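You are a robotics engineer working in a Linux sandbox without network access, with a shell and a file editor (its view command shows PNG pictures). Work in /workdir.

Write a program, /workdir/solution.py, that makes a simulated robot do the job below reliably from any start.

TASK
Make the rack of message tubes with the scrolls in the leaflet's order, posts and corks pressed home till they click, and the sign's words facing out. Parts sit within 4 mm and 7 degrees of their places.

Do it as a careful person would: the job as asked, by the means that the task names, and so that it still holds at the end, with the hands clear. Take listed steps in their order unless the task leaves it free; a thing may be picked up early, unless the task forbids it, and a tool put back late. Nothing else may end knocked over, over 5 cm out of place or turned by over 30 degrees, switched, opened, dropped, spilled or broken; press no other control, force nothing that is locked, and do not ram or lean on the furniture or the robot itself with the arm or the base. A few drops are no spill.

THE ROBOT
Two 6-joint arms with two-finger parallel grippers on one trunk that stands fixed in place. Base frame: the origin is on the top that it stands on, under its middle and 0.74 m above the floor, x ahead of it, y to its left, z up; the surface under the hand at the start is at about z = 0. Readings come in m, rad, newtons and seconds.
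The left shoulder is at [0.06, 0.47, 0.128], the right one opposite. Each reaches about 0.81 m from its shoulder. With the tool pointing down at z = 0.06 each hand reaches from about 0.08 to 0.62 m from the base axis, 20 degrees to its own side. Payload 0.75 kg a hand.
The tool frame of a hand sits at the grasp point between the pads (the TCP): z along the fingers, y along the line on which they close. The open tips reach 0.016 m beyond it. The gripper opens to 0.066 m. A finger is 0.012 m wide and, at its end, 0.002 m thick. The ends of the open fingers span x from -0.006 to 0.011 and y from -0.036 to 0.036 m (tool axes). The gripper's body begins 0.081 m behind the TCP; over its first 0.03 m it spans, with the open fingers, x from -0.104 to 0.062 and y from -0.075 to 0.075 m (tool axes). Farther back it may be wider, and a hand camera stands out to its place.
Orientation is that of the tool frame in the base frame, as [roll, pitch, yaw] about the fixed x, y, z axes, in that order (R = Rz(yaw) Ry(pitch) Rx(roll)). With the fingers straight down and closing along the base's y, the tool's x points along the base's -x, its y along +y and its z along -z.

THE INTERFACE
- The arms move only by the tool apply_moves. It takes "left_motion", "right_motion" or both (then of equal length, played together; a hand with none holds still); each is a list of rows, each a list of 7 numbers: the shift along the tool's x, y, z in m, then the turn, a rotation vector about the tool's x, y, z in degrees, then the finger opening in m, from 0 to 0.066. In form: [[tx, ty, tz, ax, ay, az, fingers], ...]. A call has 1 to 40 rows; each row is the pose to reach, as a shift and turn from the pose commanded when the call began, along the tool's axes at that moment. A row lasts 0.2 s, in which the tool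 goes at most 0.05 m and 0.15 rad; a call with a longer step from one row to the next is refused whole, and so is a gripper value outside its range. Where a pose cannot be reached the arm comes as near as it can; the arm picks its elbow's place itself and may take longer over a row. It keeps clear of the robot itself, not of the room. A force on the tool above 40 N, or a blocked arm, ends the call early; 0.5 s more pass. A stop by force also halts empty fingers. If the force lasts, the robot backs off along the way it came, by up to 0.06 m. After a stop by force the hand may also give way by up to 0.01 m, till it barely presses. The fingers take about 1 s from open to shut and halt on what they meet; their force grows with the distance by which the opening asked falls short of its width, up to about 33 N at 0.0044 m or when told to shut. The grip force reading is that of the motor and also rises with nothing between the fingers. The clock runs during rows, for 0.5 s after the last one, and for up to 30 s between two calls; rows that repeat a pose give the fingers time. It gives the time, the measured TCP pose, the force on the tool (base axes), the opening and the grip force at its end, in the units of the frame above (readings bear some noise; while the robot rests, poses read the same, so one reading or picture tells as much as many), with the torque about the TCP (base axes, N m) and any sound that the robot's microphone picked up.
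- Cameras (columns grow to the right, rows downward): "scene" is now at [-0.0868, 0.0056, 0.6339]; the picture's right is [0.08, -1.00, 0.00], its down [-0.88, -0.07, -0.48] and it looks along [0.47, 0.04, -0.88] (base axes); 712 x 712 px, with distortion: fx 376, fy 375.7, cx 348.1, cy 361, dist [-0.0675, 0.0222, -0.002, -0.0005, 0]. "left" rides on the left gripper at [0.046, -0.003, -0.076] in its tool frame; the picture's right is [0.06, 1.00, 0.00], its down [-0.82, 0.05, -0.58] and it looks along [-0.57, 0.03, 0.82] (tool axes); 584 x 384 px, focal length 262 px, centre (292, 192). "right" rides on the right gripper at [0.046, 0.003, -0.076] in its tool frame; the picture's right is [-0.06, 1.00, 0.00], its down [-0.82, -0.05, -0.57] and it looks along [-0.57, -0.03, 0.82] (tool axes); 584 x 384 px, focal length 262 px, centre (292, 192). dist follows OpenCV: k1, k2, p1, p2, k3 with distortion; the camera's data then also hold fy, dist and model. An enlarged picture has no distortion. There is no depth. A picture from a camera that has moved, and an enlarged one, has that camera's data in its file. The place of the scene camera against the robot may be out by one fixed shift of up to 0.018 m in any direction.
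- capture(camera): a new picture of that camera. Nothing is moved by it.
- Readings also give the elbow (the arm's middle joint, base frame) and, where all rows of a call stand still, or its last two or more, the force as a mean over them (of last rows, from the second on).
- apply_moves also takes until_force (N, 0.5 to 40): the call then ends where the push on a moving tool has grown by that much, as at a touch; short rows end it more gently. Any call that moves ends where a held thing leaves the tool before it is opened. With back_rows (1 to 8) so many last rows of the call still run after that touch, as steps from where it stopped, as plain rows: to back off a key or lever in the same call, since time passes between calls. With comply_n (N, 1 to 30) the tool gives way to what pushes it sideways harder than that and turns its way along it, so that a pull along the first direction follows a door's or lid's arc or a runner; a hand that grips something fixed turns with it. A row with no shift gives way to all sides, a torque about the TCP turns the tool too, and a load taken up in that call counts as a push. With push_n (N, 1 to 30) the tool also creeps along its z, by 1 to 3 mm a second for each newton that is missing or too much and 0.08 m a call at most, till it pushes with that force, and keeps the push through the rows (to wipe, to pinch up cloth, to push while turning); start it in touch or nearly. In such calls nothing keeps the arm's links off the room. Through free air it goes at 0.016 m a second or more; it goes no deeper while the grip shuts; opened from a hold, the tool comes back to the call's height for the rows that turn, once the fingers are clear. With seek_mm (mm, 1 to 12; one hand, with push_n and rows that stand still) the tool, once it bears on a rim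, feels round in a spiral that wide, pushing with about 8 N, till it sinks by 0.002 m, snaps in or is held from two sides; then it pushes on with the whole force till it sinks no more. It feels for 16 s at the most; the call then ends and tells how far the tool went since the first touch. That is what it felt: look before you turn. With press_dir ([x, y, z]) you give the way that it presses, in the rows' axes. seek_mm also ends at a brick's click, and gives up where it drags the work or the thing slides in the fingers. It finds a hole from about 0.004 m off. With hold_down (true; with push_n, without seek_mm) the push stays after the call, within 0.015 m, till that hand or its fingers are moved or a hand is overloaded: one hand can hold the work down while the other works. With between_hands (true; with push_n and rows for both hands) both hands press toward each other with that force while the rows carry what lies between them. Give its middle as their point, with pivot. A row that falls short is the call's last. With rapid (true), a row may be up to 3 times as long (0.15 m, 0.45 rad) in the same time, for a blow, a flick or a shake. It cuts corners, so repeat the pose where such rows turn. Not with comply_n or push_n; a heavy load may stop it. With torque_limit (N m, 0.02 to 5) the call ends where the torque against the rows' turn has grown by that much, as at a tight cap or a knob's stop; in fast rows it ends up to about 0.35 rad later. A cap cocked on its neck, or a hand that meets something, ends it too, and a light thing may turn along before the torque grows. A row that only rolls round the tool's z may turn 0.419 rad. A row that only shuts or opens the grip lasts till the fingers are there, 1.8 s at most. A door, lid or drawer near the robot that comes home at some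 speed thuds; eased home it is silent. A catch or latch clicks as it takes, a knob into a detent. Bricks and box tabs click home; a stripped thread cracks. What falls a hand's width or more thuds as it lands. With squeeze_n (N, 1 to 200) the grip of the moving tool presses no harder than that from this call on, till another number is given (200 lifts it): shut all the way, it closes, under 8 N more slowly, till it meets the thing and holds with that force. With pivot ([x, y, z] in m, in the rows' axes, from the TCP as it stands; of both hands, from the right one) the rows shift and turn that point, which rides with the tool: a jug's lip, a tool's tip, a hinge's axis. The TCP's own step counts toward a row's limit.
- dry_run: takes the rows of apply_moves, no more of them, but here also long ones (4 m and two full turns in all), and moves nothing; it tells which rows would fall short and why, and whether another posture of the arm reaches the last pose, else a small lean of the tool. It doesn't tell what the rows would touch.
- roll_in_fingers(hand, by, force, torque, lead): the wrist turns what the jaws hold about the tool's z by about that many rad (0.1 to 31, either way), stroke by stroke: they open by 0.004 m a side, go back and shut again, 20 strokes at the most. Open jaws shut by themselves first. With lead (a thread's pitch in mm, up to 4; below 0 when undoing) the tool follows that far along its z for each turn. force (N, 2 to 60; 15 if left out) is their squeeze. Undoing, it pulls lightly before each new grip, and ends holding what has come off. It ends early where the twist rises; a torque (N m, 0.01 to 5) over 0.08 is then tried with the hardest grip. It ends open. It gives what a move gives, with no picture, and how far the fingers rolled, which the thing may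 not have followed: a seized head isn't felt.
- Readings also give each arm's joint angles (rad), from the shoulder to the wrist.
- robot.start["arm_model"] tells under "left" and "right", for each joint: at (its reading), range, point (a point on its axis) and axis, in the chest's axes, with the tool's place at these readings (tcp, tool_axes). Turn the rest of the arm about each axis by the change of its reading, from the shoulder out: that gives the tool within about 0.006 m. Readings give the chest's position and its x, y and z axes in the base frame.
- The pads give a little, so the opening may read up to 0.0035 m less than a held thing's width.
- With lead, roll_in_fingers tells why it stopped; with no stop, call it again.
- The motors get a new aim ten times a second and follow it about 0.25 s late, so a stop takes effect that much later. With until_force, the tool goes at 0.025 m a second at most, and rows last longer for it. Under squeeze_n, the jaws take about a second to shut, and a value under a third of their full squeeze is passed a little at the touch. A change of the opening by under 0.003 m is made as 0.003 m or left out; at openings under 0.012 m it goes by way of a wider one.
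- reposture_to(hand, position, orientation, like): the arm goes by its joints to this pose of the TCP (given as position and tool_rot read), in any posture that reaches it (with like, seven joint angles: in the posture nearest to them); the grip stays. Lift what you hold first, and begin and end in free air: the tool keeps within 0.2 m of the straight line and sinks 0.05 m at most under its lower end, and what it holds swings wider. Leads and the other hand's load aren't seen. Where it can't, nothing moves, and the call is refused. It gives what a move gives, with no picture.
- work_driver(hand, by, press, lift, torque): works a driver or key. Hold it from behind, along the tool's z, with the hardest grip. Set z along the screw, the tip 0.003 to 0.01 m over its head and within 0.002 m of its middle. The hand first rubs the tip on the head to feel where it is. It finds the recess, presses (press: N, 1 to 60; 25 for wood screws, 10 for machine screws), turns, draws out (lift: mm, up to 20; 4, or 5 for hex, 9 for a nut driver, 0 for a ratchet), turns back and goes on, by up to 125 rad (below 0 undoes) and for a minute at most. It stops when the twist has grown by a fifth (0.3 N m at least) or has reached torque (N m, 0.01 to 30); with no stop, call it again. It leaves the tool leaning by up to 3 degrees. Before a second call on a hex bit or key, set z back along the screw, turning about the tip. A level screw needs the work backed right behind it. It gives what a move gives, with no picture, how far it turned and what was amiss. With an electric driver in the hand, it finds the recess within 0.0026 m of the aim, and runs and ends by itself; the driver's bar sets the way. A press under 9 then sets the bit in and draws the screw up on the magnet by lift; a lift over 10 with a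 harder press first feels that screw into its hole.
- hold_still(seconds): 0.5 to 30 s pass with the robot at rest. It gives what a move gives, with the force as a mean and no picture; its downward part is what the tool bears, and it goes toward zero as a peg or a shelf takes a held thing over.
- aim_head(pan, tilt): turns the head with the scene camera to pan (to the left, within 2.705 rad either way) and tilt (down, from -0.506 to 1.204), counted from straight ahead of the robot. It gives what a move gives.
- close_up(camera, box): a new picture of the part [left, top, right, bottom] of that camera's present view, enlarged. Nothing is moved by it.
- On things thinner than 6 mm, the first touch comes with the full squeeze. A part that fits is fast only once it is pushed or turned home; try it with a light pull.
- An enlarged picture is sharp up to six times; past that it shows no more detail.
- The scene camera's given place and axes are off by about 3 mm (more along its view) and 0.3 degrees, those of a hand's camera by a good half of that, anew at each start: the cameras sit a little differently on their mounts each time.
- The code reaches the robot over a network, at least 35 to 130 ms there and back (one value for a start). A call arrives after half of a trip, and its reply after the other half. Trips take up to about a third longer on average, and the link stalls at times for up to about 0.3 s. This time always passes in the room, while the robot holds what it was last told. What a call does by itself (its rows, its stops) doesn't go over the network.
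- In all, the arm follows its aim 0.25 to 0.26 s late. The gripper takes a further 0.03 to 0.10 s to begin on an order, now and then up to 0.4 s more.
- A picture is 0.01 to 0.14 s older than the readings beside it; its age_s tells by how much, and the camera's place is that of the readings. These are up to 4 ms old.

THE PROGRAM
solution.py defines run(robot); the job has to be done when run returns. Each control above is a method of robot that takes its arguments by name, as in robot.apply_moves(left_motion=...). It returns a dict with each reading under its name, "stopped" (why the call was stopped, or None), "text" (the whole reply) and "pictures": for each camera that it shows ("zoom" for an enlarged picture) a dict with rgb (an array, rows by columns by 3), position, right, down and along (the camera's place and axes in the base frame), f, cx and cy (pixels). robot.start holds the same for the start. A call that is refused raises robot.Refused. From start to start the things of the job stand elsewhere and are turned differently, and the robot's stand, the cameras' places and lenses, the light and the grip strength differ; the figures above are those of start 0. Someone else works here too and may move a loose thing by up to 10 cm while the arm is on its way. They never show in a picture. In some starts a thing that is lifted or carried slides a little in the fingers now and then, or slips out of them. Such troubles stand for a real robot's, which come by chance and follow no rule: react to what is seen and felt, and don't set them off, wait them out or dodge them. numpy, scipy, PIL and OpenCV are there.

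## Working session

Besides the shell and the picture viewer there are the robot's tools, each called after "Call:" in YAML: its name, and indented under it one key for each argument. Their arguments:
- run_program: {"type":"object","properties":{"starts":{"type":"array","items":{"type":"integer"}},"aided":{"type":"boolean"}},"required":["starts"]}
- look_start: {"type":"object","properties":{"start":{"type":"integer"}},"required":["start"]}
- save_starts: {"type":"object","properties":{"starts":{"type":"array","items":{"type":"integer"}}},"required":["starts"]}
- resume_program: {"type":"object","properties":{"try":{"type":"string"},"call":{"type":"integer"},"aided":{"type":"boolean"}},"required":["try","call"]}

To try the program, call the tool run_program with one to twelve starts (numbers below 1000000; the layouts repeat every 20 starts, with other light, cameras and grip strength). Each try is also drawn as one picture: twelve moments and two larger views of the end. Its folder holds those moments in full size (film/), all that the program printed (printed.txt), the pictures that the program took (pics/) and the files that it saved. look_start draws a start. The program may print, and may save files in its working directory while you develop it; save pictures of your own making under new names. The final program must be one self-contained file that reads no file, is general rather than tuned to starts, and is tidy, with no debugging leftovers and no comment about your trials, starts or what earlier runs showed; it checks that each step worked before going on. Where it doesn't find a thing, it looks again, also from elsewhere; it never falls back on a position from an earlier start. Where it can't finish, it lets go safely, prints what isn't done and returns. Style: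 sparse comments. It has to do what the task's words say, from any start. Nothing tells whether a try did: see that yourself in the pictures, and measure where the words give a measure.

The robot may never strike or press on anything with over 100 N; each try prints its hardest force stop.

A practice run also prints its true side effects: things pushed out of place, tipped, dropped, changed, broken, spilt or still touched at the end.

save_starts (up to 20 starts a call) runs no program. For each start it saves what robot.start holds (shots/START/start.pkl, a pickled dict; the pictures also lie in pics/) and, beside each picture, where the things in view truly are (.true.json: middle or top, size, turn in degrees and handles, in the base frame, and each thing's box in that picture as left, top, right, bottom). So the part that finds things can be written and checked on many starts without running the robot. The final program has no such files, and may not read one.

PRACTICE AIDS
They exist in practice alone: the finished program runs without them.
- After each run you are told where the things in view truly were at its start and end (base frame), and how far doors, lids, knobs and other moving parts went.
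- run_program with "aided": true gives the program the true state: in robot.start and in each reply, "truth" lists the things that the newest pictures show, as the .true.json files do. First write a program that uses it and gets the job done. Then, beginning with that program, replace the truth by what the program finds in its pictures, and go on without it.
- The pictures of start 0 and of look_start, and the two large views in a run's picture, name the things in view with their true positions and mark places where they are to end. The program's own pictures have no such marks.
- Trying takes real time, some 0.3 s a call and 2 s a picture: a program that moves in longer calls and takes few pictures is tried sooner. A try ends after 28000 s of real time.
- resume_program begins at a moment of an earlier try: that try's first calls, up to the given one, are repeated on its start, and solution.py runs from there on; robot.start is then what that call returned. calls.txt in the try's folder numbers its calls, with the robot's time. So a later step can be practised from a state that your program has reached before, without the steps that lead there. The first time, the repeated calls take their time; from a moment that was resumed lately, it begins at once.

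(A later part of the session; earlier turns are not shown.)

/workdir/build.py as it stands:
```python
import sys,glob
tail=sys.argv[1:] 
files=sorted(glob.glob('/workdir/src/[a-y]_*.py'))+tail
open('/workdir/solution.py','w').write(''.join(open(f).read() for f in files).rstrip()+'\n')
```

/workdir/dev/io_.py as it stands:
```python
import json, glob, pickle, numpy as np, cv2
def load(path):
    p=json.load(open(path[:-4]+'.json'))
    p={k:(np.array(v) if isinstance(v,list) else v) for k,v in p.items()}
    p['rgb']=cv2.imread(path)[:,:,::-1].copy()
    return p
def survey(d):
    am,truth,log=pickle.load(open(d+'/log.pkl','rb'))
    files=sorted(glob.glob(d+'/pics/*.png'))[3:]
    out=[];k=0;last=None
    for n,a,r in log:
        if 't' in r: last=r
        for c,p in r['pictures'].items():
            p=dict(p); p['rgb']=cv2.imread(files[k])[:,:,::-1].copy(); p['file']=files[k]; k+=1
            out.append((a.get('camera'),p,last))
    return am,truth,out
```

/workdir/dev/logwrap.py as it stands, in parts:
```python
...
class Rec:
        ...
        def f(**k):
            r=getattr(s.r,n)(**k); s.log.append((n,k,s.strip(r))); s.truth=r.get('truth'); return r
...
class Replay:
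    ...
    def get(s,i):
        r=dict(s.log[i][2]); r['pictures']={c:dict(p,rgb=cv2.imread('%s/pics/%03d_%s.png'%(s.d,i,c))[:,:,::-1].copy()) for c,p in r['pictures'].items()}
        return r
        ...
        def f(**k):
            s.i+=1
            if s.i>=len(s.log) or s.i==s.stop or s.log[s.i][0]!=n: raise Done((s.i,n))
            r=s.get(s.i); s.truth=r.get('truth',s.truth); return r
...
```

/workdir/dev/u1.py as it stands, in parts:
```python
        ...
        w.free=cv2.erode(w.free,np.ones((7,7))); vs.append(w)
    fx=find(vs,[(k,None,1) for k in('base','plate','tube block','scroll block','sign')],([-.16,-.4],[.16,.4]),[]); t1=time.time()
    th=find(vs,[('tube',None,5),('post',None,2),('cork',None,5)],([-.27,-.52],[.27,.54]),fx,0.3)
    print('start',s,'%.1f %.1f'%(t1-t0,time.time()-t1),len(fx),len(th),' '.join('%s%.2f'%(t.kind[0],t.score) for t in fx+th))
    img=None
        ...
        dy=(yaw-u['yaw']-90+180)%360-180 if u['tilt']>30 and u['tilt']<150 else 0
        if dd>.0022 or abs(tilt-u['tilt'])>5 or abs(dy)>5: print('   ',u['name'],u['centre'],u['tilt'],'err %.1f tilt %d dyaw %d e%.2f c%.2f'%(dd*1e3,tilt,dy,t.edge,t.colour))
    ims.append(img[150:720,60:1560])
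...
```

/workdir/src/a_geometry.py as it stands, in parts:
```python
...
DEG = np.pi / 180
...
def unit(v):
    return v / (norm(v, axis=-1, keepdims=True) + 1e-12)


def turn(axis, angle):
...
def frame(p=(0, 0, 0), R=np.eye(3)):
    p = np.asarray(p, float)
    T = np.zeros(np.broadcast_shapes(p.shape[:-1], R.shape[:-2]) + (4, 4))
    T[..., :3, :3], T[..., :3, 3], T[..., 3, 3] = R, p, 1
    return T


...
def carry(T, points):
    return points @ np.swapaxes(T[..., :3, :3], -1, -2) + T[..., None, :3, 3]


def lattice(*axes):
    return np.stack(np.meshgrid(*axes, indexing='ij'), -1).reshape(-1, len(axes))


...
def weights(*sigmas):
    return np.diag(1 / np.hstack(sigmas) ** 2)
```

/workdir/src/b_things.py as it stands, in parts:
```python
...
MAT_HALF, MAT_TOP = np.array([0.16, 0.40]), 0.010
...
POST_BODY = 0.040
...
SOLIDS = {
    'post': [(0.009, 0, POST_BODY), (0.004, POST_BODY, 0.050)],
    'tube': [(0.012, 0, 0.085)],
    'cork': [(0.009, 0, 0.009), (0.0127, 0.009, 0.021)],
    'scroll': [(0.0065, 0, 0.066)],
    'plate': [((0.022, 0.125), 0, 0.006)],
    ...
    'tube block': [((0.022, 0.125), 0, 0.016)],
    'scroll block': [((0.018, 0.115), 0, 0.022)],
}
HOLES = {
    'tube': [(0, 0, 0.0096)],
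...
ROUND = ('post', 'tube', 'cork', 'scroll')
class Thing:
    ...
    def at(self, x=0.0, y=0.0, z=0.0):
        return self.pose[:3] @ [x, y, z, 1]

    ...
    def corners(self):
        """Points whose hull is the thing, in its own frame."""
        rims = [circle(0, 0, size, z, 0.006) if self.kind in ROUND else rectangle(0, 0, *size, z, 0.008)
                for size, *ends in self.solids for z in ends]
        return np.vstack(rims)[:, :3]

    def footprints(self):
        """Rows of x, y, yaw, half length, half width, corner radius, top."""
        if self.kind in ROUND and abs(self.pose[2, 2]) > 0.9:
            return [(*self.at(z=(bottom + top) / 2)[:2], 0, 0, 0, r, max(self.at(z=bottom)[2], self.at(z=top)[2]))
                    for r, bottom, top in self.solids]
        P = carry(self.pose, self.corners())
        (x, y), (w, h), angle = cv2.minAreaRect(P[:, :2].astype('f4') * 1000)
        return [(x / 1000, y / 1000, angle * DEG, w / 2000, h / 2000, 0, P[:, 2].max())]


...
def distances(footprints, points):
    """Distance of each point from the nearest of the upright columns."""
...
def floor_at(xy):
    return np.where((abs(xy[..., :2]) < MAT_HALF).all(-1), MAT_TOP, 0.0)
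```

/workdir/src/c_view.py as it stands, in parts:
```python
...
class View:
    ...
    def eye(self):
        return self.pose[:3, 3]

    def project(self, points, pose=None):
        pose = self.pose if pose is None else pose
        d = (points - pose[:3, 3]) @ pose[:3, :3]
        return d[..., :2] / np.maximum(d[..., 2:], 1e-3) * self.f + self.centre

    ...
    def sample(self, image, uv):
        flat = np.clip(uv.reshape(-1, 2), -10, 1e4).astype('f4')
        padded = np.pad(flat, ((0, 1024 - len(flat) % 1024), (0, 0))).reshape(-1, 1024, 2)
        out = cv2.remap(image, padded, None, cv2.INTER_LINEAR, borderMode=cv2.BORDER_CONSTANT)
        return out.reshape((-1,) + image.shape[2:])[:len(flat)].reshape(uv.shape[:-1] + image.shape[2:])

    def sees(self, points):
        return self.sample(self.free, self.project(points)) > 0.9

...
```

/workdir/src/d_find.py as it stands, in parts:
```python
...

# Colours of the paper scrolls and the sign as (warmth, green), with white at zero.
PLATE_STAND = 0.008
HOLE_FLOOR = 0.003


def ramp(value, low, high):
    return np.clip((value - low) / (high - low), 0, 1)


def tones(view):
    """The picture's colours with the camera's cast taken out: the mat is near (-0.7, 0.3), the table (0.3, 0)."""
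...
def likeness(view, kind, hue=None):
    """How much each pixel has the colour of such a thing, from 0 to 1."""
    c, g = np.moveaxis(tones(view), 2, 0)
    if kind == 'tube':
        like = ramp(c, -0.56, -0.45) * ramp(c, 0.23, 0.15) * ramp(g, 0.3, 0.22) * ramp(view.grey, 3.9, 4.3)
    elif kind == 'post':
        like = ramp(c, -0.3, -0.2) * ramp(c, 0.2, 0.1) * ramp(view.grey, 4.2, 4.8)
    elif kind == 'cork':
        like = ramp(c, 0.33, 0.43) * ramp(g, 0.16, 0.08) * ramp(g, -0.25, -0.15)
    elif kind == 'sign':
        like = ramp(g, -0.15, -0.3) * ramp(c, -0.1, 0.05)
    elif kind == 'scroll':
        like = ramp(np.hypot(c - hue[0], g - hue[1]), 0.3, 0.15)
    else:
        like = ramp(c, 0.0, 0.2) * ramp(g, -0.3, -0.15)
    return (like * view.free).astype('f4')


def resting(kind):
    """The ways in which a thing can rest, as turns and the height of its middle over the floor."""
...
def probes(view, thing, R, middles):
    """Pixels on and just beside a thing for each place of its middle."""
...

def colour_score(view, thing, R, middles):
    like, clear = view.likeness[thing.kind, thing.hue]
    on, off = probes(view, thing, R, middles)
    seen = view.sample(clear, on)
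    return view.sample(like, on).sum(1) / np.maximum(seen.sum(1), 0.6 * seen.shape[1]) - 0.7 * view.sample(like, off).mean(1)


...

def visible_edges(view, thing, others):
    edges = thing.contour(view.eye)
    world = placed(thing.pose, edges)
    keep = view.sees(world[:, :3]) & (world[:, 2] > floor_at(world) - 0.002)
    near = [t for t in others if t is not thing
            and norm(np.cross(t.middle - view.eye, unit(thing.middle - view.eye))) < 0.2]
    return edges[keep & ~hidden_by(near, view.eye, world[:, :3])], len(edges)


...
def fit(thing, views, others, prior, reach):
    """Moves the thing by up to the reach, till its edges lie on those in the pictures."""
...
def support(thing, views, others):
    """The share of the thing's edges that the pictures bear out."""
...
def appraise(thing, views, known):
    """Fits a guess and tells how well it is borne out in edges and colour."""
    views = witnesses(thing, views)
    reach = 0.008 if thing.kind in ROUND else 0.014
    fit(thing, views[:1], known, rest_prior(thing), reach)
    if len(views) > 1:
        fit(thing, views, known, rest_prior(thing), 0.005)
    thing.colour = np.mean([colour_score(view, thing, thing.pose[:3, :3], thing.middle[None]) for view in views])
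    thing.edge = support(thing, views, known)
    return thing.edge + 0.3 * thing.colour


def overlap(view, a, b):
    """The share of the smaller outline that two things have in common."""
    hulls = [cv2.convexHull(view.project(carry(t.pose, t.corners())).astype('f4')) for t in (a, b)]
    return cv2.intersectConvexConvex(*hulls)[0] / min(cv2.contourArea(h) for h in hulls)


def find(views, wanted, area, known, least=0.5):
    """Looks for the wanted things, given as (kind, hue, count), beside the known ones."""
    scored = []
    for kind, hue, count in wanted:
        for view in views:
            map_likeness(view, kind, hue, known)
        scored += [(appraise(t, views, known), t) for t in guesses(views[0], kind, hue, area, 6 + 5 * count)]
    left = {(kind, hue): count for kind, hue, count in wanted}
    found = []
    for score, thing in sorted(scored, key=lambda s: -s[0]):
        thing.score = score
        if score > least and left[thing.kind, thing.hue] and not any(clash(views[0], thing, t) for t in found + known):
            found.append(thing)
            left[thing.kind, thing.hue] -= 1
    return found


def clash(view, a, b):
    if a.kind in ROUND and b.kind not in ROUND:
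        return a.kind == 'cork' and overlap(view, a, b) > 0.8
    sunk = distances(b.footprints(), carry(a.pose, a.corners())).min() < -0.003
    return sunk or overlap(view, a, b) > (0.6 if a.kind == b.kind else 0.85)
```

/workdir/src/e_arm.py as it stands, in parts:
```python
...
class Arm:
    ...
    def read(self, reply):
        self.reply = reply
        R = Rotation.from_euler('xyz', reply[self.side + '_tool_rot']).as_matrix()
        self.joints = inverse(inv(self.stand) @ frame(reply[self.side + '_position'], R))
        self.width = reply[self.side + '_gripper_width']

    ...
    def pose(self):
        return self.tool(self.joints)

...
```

View /workdir/v/a.png

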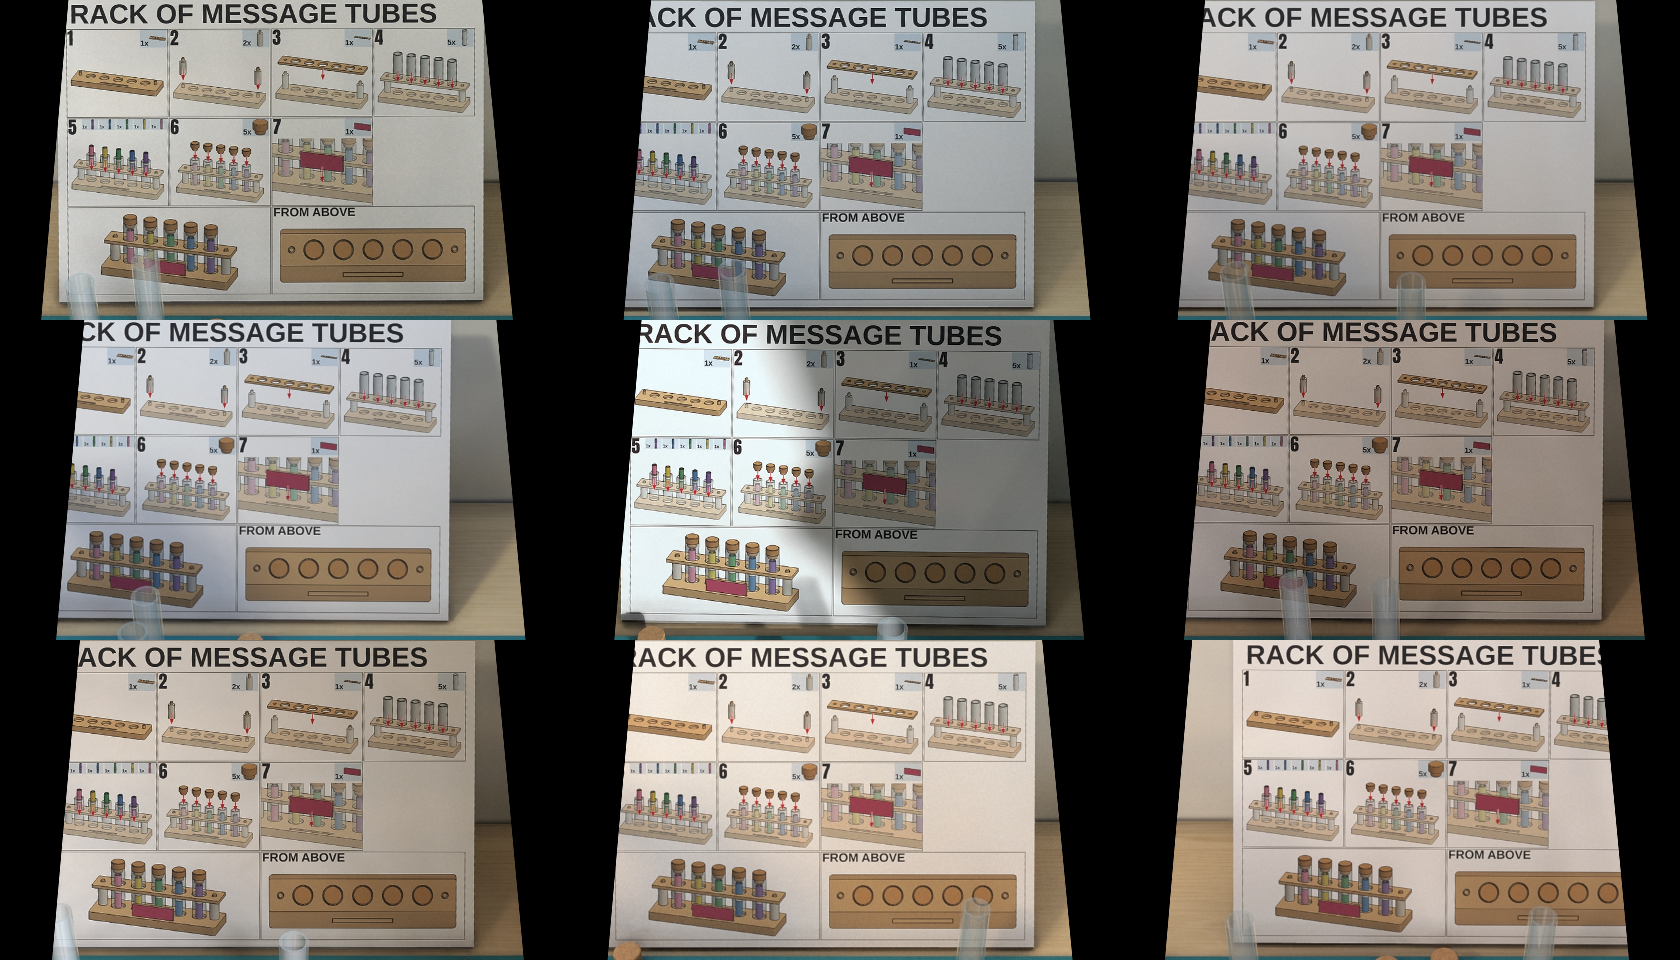

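```bash
cd /workdir; python3 - <<'EOF'
p='src/d_find.py'; s=open(p).read()
old=s[s.index("def colour_score("):s.index("def visible_edges(")]
new='''def colour_score(views, thing, R, middles):
    """How much more of the thing's colour lies within its outline than around it."""
    total, weight = 0, 1e-6
    for view in views:
        like, clear = view.likeness[thing.kind, thing.hue]
        on, off = probes(view, thing, R, middles)
        seen = view.sample(clear, on).mean(1)
        inside = view.sample(like, on).mean(1) / (seen + 1e-6)
        around = view.sample(like, off).mean(1) / np.maximum(view.sample(clear, off).mean(1), 0.5)
        w = seen ** 2 * (1 if view is views[0] else np.clip(0.2 / norm(middles - view.eye, axis=1), 0, 0.8) ** 2)
        total, weight = total + w * (inside - 0.7 * around), weight + w
    return total / np.maximum(weight, 0.3)


def map_likeness(view, kind, hue, known):
    """Keeps the likeness with the view, leaving out the known things that are of such a colour."""
    clear = view.free.copy()
    for thing in known:
        if thing.kind in ('leaflet', kind) or (thing.kind in WHITE) == (kind in WHITE):
            view.blot(clear, carry(thing.pose, thing.corners()))
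    view.likeness[kind, hue] = likeness(view, kind, hue) * clear, clear


def guesses(views, kind, hue, area, count):
    """Poses of rest within the area (two corners) whose outline holds the thing's colour."""
    thing, view = Thing(kind, np.eye(4), hue), views[0]
    like = view.likeness[kind, hue][0]
    xy = lattice(*(np.arange(lo, hi, 0.003 if kind in ROUND else 0.004) for lo, hi in zip(*area)))
    outside = (abs(xy) - MAT_HALF).max(1)
    size = int(2.2 * min(thing.radius, 0.007) * view.f / norm(np.r_[xy.mean(0), 0] - view.eye)) + 1
    near = cv2.blur(like, (size, size))
    found = []
    for R, height in resting(kind):
        middles = np.c_[xy, floor_at(xy) + height]
        upright = abs(R[2, 2]) > 0.5
        if kind in ROUND and upright:
            middles = middles[(outside < 0) | (outside > 0.6 * thing.radius)]
        spot = [0, 0, 0.012 - height] if kind == 'tube' and upright else R @ [0.8 * thing.radius * (kind == 'plate'), 0, 0]
        middles = middles[view.sample(near, view.project(middles + spot)) > 0.3]
        if len(middles):
            middles = middles[np.argsort(-colour_score(views[:1], thing, R, middles))[:count * (60 if upright else 12)]]
            found += [(score, R, m) for score, m in zip(colour_score(views, thing, R, middles), middles) if score > 0.2]
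    chosen, k = [], 2 if kind in ROUND else 1
    for _, R, middle in sorted(found, key=lambda f: -f[0]):
        others = [m - middle for S, m in chosen if abs(R[:, k] @ S[:, k]) > 0.7]
        if not any(norm(d * [1, 1, 2]) < 0.018 or norm(np.cross(d, R[:, k])) < 0.008 > norm(d) - thing.length / 2 for d in others):
            chosen.append((R, middle))
            if len(chosen) == count:
                break
    back = frame([0, 0, -thing.length / 2])
    flips = {'base': [turn(2, np.pi)], 'cork': [turn(0, np.pi)]}.get(kind, [])
    things = [Thing(kind, frame(m, R @ F) @ back, hue) for R, m in chosen for F in [np.eye(3)] + flips]
    if kind == 'post':
        about_body = frame([0, 0, POST_BODY], turn(0, np.pi))
        things += [Thing(kind, t.pose @ about_body) for t in things if not t.standing]
    return things


'''
s=s.replace(old,new)
s=s.replace("""    thing.colour = np.mean([colour_score(view, thing, thing.pose[:3, :3], thing.middle[None]) for view in views])
    thing.edge = support(thing, views, known)
    return thing.edge + 0.3 * thing.colour""","""    thing.colour = colour_score(views, thing, thing.pose[:3, :3], thing.middle[None])[0]
    thing.edge = support(thing, views, known)
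    return thing.edge + 0.5 * thing.colour""")
old=s[s.index("def find("):]
new='''def clash(view, a, b):
    sunk = distances(b.footprints(), carry(a.pose, a.corners())).min() < -0.003
    if b.kind not in ROUND and a.kind in ROUND:
        return sunk and not a.standing or a.kind == 'cork' and overlap(view, a, b) > 0.8
    return sunk or overlap(view, a, b) > (0.75 if a.kind == b.kind else 0.9)


def find(views, kind, count, area, known, hue=None):
    """The best borne out things of a kind beside the known ones, so many at the most."""
    for view in views:
        map_likeness(view, kind, hue, known)
    scored = [(appraise(t, views, known), t) for t in guesses(views, kind, hue, area, 2 + 2 * count)]
    found = []
    for score, thing in sorted(scored, key=lambda s: -s[0]):
        thing.score = score
        if score > LEAST_SCORE and not any(clash(views[0], thing, t) for t in found + known):
            found.append(thing)
    return found[:count]


def find_leaflet(view):
    """The leaflet leans back behind the mat; its foot is a white strip on the table."""
    xs, ys = np.arange(0.16, 0.32, 0.002), np.arange(-0.6, 0.6, 0.002)
    strip = view.project(lattice(xs, ys, [0]).reshape(len(xs), len(ys), 3))
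    white = view.sample(ramp(abs(tones(view)[..., 0]), 0.2, 0.12), strip)
    half = SOLIDS['leaflet'][0][0][1]
    inside, around = (cv2.blur(white, (int(w / 0.001), 3)) for w in (half, half + 0.03))
    score = 2 * inside[4:] - around[4:] - 0.5 * inside[:-4]
    i, j = np.unravel_index(score.argmax(), score.shape)
    leaflet = Thing('leaflet', frame([xs[i + 2], ys[j], 0], turn(1, LEAFLET_LEAN)))
    fit(leaflet, [view], [], weights([0.01, 0.01, 0.002], [0.003, 0.03, 0.03]), 0.015)
    return leaflet if support(leaflet, [view], []) > 0.3 else None


'''
s=s.replace(old,new)
s=s.replace("""# Colours of the paper scrolls and the sign as (warmth, green), with white at zero.
PLATE_STAND = 0.008
HOLE_FLOOR = 0.003
""","""WHITE = ('tube', 'post')
PLATE_STAND, HOLE_FLOOR, LEAFLET_LEAN = 0.008, 0.003, 0.55
LEAST_SCORE = 0.4
""")
s=s.replace("""    if kind == 'tube':
        like = ramp(c, -0.56, -0.45) * ramp(c, 0.23, 0.15) * ramp(g, 0.3, 0.22) * ramp(view.grey, 3.9, 4.3)
    elif kind == 'post':
        like = ramp(c, -0.3, -0.2) * ramp(c, 0.2, 0.1) * ramp(view.grey, 4.2, 4.8)
""","""    glare = 0.14 * ramp(view.image[..., 0], 225, 252) + 0.04 * ramp(view.image[..., 1], 235, 252)
    if kind == 'tube':
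        like = ramp(c, -0.58, -0.48) * ramp(c + glare, 0.25, 0.17) * ramp(g, 0.3, 0.22) * ramp(view.grey, 3.9, 4.3)
    elif kind == 'post':
        like = ramp(c, -0.3, -0.2) * ramp(c + glare, 0.23, 0.16) * ramp(view.grey, 4.2, 4.7)
""")
open(p,'w').write(s)
p='src/c_view.py'; s=open(p).read()
s=s.replace("""    def sees(""","""    def blot(self, mask, points):
        \"\"\"Clears the outline of the points in the mask.\"\"\"
        points = points[(points - self.eye) @ self.pose[:3, 2] > 0.01]
        if len(points) > 2:
            cv2.fillConvexPoly(mask, cv2.convexHull(self.project(points).astype('i4')), 0)

    def sees(""")
open(p,'w').write(s)
p='src/b_things.py'; s=open(p).read()
s=s.replace("0, 0.022)],\n}","0, 0.022)],\n    'leaflet': [((0.001, 0.2125), 0, 0.304)],\n}")
s=s.replace("""        P = carry(self.pose, self.corners())
        (x, y), (w, h), angle = cv2.minAreaRect(P[:, :2].astype('f4') * 1000)
        return [(x / 1000, y / 1000, angle * DEG, w / 2000, h / 2000, 0, P[:, 2].max())]
""","""        if self.kind == 'leaflet':
            yaw, half = np.arctan2(-self.pose[0, 1], self.pose[1, 1]), self.solids[0][0][1]
            return [(*(self.at(z=z)[:2] + [0.1, 0]), yaw, 0.1, half, 0, self.at(z=z + 0.03)[2])
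                    for z in np.arange(0, self.length, 0.03)]
        P = carry(self.pose, self.corners())
        (x, y), (w, h), angle = cv2.minAreaRect(P[:, :2].astype('f4') * 1000)
        return [(x / 1000, y / 1000, angle * DEG, w / 2000, h / 2000, 0, P[:, 2].max())]
""")
open(p,'w').write(s)
p='dev/u1.py'; s=open(p).read()
old=s[s.index("    fx=find("):s.index("    print('start'")]
s=s.replace(old,"""    fx=[find_leaflet(View(load(f'runs/005_start{s}/pics/005_zoom.png'),T))]; print('leaflet',fx[0].pose[:3,3]*1e3,fx[0].pose[:3,2]*100); fx[0].score=0
    for k in('base','plate','tube block','scroll block','sign'): fx+=find(vs[:1],k,1,([-.16,-.4],[.16,.4]),fx)
    t1=time.time(); th=[]
    for k,n in (('tube',5),('post',2),('cork',5)): th+=find(vs,k,n,([-.27,-.52],[.27,.54]),fx+th)
""")
s=s.replace(" or abs(dy)>5","").replace("dd>.0022","dd>.003")
open(p,'w').write(s)
EOF
python3 build.py; python3 dev/u1.py 0 1 2 3 4 | cut -c1-170 > /tmp/o1 & python3 dev/u1.py 5 6 7 8 9 | cut -c1-170 >/tmp/o2; wait; cat /tmp/o1 /tmp/o2
```

```text
leaflet [190.3 -11.1  -2.4] [50.4  0.3 86.4]
start 0 3.3 4.6 6 11 l0.00 b1.43 p1.43 t1.32 s1.21 s1.25 t0.97 t0.91 t0.88 t0.87 t0.87 p1.18 p1.08 c1.35 c1.28 c1.21 c1.03
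leaflet [182.9   0.2  -2.7] [50.1  0.1 86.5]
start 1 3.8 4.6 6 11 l0.00 b1.43 p1.43 t1.41 s1.22 s1.18 t1.06 t1.05 t0.99 t0.99 t0.97 p1.34 p1.33 c1.33 c1.32 c1.31 c1.31
leaflet [182.8   0.1  -2.5] [50.2  0.1 86.5]
start 2 3.0 4.4 6 10 l0.00 b1.44 p1.46 t1.42 s1.21 s1.23 t1.01 t0.95 t0.94 t0.90 t0.90 p1.25 p1.24 c1.33 c1.28 c1.16
    cork stopper [0.386, 0.334, 0.021] 0 err 141.1 tilt 0 dyaw 0 e0.72 c0.88
leaflet [193.4  24.   -2.4] [50.2 -0.5 86.5]
start 3 3.2 4.7 6 11 l0.00 b1.44 p1.46 t1.44 s1.22 s1.24 t1.11 t1.01 t0.97 t0.84 t0.74 p1.33 p1.16 c1.35 c1.24 c1.23 c0.95
    message tube [0.584, 0.303, 0.012] 90 err 3.4 tilt 90 dyaw 179 e0.52 c0.98
    cork stopper [0.346, 0.376, 0.021] 0 err 97.4 tilt 0 dyaw 0 e0.76 c0.96
leaflet [187.4 -12.3  -2.2] [50.5 -0.8 86.3]
start 4 3.0 3.9 6 11 l0.00 b1.30 p1.32 t1.32 s1.20 s1.25 t1.01 t1.00 t0.98 t0.92 t0.79 p1.08 p1.07 c1.36 c1.29 c1.25 c1.11
    cork stopper [0.434, 0.43, 0.013] 90 err 165.4 tilt 0 dyaw 131 e0.86 c1.00
leaflet [194.   -9.3  -2.5] [50.3 -0.4 86.4]
start 5 3.5 4.9 6 11 l0.00 b1.43 p1.41 t1.38 s1.16 s1.22 t1.06 t0.95 t0.86 t0.77 t0.76 p1.19 p0.93 c1.35 c1.28 c1.03 c0.75
    message tube [0.575, 0.407, 0.012] 90 err 6.5 tilt 91 dyaw -178 e0.35 c0.81
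    cork stopper [0.394, 0.329, 0.021] 0 err 81.3 tilt 0 dyaw 0 e0.87 c0.96
leaflet [182.4  -0.1  -2.5] [50.4  0.1 86.4]
start 6 3.2 4.8 6 11 l0.00 b1.43 p1.37 t1.40 s1.16 s1.28 t1.03 t1.03 t0.99 t0.96 t0.93 p1.19 p1.03 c1.27 c1.25 c1.07 c0.86
leaflet [182.2 -49.9  -2.1] [51.4  0.1 85.8]
start 7 3.6 4.3 6 11 l0.00 b1.44 p1.46 t1.40 s1.21 s1.23 t1.06 t1.01 t0.94 t0.91 t0.76 p1.26 p1.18 c1.33 c1.33 c1.25 c1.21
    message tube [0.437, 0.225, 0.056] 0 err 3.7 tilt 0 dyaw 0 e0.37 c0.80
leaflet [186.9 -65.6  -2.3] [50.3 -0.3 86.5]
start 8 3.0 4.1 6 11 l0.00 b1.44 p1.44 t1.43 s1.19 s1.22 t0.99 t0.98 t0.97 t0.93 t0.86 p1.26 p1.20 c1.31 c1.28 c1.24 c1.22
    cork stopper [0.503, 0.395, 0.021] 0 err 149.0 tilt 0 dyaw 0 e0.78 c0.92
leaflet [182.1   0.1  -2.4] [50.3  0.  86.4]
start 9 3.6 4.1 6 11 l0.00 b1.43 p1.46 t1.42 s1.22 s1.23 t1.09 t1.06 t1.00 t0.91 t0.90 p1.27 p1.23 c1.36 c1.32 c1.29 c0.72
    message tube [0.32, 0.429, 0.043] 0 err 14.1 tilt 0 dyaw 0 e0.51 c0.99
```

```bash
cd /workdir; python3 - <<'EOF'
p='src/d_find.py'; s=open(p).read()
old=s[s.index("    chosen, k = [], 2 if"):s.index("def visible_edges(")]
new='''    if not found:
        return
    _, turns, middles = (np.array(a) for a in zip(*sorted(found, key=lambda f: -f[0])))
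    axes = turns[:, :, 2 if kind in ROUND else 1]
    sight = unit(middles - view.eye)
    left = np.ones(len(middles), bool)
    while left.any():
        lead = left.argmax()
        apart = np.cross(middles - middles[lead], sight[lead])
        lengthwise = unit(np.cross(axes[lead], sight[lead]))
        sideways = norm(apart - np.outer(apart @ lengthwise, lengthwise), axis=1)
        group = left & (sideways < 0.014) & (norm(apart, axis=1) < max(0.018, 0.45 * thing.length))
        left &= ~group
        poses = []
        while group.any() and len(poses) < {'cork': 7, 'tube': 4, 'post': 3, 'scroll': 3}.get(kind, 1):
            i = group.argmax()
            group &= (abs(axes @ axes[i]) < 0.85) | (norm((middles - middles[i]) * [1, 1, 4], axis=1) > 0.025)
            poses.append(frame(middles[i], turns[i]) @ frame([0, 0, -thing.length / 2]))
        flip = {'base': frame(R=turn(2, np.pi)), 'post': frame([0, 0, POST_BODY], turn(0, np.pi)),
                'cork': frame([0, 0, thing.length], turn(0, np.pi))}.get(kind)
        poses += [pose @ flip for pose in poses if flip is not None]
        yield [Thing(kind, pose, hue) for pose in poses]


'''
s=s.replace(old,new)
s=s.replace('"""Poses of rest within the area (two corners) whose outline holds the thing\'s colour."""','"""Groups of rival poses of rest, within the area (two corners), whose outline holds the thing\'s colour."""')
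old=s[s.index("    scored = [(appraise"):s.index("def find_leaflet(")]
new='''    found, spare = [], 2
    for group in guesses(views, kind, hue, area, count):
        group = [t for t in group if not any(overlap(views[0], t, other) > 0.8 for other in found)]
        for thing in group:
            thing.score = appraise(thing, views, known)
        good = [t for t in group if t.score > LEAST_SCORE and not any(clash(views[0], t, other) for other in known)]
        ranked, found = sorted(found + good, key=lambda t: -t.score), []
        for thing in ranked:
            if not any(clash(views[0], thing, other) for other in found):
                found.append(thing)
        spare -= bool(group) and (len(found) >= count or not good)
        if spare < 0 or len(found) >= count and found[count - 1].score > SURE_SCORE:
            break
    return found[:count]


'''
s=s.replace(old,new)
s=s.replace("LEAST_SCORE = 0.4","LEAST_SCORE, SURE_SCORE = 0.5, 1.05").replace("0.003, 0.55","0.003, 0.525")
s=s.replace("    return thing.edge + 0.5 * thing.colour","""    afloat = thing.kind in ROUND and abs(carry(thing.pose, thing.corners())[:, 2].min() - floor_at(thing.middle)) > 0.006
    return thing.edge + 0.5 * thing.colour - 0.2 * (afloat and abs(thing.pose[2, 2]) > 0.9)""")
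open(p,'w').write(s)
p='src/b_things.py'; s=open(p).read()
s=s.replace("0, 0.304)]","0, 0.302)]")
open(p,'w').write(s)
EOF
sed -i "s/; print('leaflet',fx\[0\].pose\[:3,3\]\*1e3,fx\[0\].pose\[:3,2\]\*100)//" dev/u1.py
python3 build.py; python3 dev/u1.py 0 1 2 3 4 | cut -c1-170 > /tmp/o1 & python3 dev/u1.py 5 6 7 8 9 | cut -c1-170 >/tmp/o2; wait; cat /tmp/o1 /tmp/o2
```

```text
start 0 2.3 7.4 6 12 l0.00 b1.43 p1.43 t1.32 s1.21 s1.25 t0.97 t0.91 t0.88 t0.87 t0.87 p1.18 p1.08 c1.35 c1.28 c1.21 c1.05 c1.03
start 1 2.1 6.6 6 12 l0.00 b1.43 p1.43 t1.41 s1.22 s1.18 t1.06 t1.05 t0.99 t0.98 t0.97 p1.34 p1.33 c1.33 c1.32 c1.31 c1.31 c1.05
start 2 2.2 7.1 6 12 l0.00 b1.44 p1.46 t1.42 s1.21 s1.23 t1.01 t0.95 t0.94 t0.90 t0.90 p1.25 p1.24 c1.33 c1.28 c1.21 c1.16 c0.78
start 3 2.1 6.6 6 12 l0.00 b1.44 p1.46 t1.44 s1.22 s1.24 t1.11 t1.01 t0.97 t0.83 t0.74 p1.33 p1.16 c1.35 c1.24 c1.23 c1.20 c1.14
    message tube [0.584, 0.303, 0.012] 90 err 3.4 tilt 90 dyaw 179 e0.52 c0.98
start 4 2.1 7.7 6 12 l0.00 b1.30 p1.32 t1.32 s1.20 s1.25 t1.01 t1.00 t0.98 t0.92 t0.79 p1.08 p1.07 c1.36 c1.29 c1.25 c1.11 c0.83
    cork stopper [0.434, 0.43, 0.013] 90 err 3.1 tilt 91 dyaw -31 e0.45 c0.75
start 5 2.1 7.7 6 12 l0.00 b1.43 p1.41 t1.38 s1.16 s1.22 t1.05 t0.95 t0.86 t0.77 t0.76 p1.19 p0.93 c1.35 c1.35 c1.28 c1.17 c1.03
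    message tube [0.575, 0.407, 0.012] 90 err 6.5 tilt 91 dyaw -178 e0.35 c0.81
start 6 2.3 7.6 6 12 l0.00 b1.43 p1.37 t1.40 s1.16 s1.28 t1.03 t1.03 t0.99 t0.96 t0.93 p1.19 p1.03 c1.27 c1.25 c1.07 c0.94 c0.79
    cork stopper [0.337, 0.432, 0.013] 90 err 3.9 tilt 61 dyaw -29 e0.55 c0.79
start 7 2.1 5.9 6 12 l0.00 b1.44 p1.46 t1.40 s1.21 s1.23 t1.06 t1.01 t0.95 t0.91 t0.76 p1.26 p1.18 c1.33 c1.33 c1.25 c1.21 c1.20
    message tube [0.437, 0.225, 0.056] 0 err 3.7 tilt 0 dyaw 0 e0.37 c0.80
start 8 2.3 6.2 6 12 l0.00 b1.44 p1.44 t1.43 s1.19 s1.22 t0.99 t0.98 t0.97 t0.93 t0.86 p1.26 p1.20 c1.31 c1.28 c1.24 c1.22 c1.05
start 9 2.2 6.7 6 12 l0.00 b1.43 p1.46 t1.42 s1.22 s1.23 t1.09 t1.06 t0.97 t0.92 t0.90 p1.27 p1.23 c1.36 c1.32 c1.30 c1.29 c1.27
```

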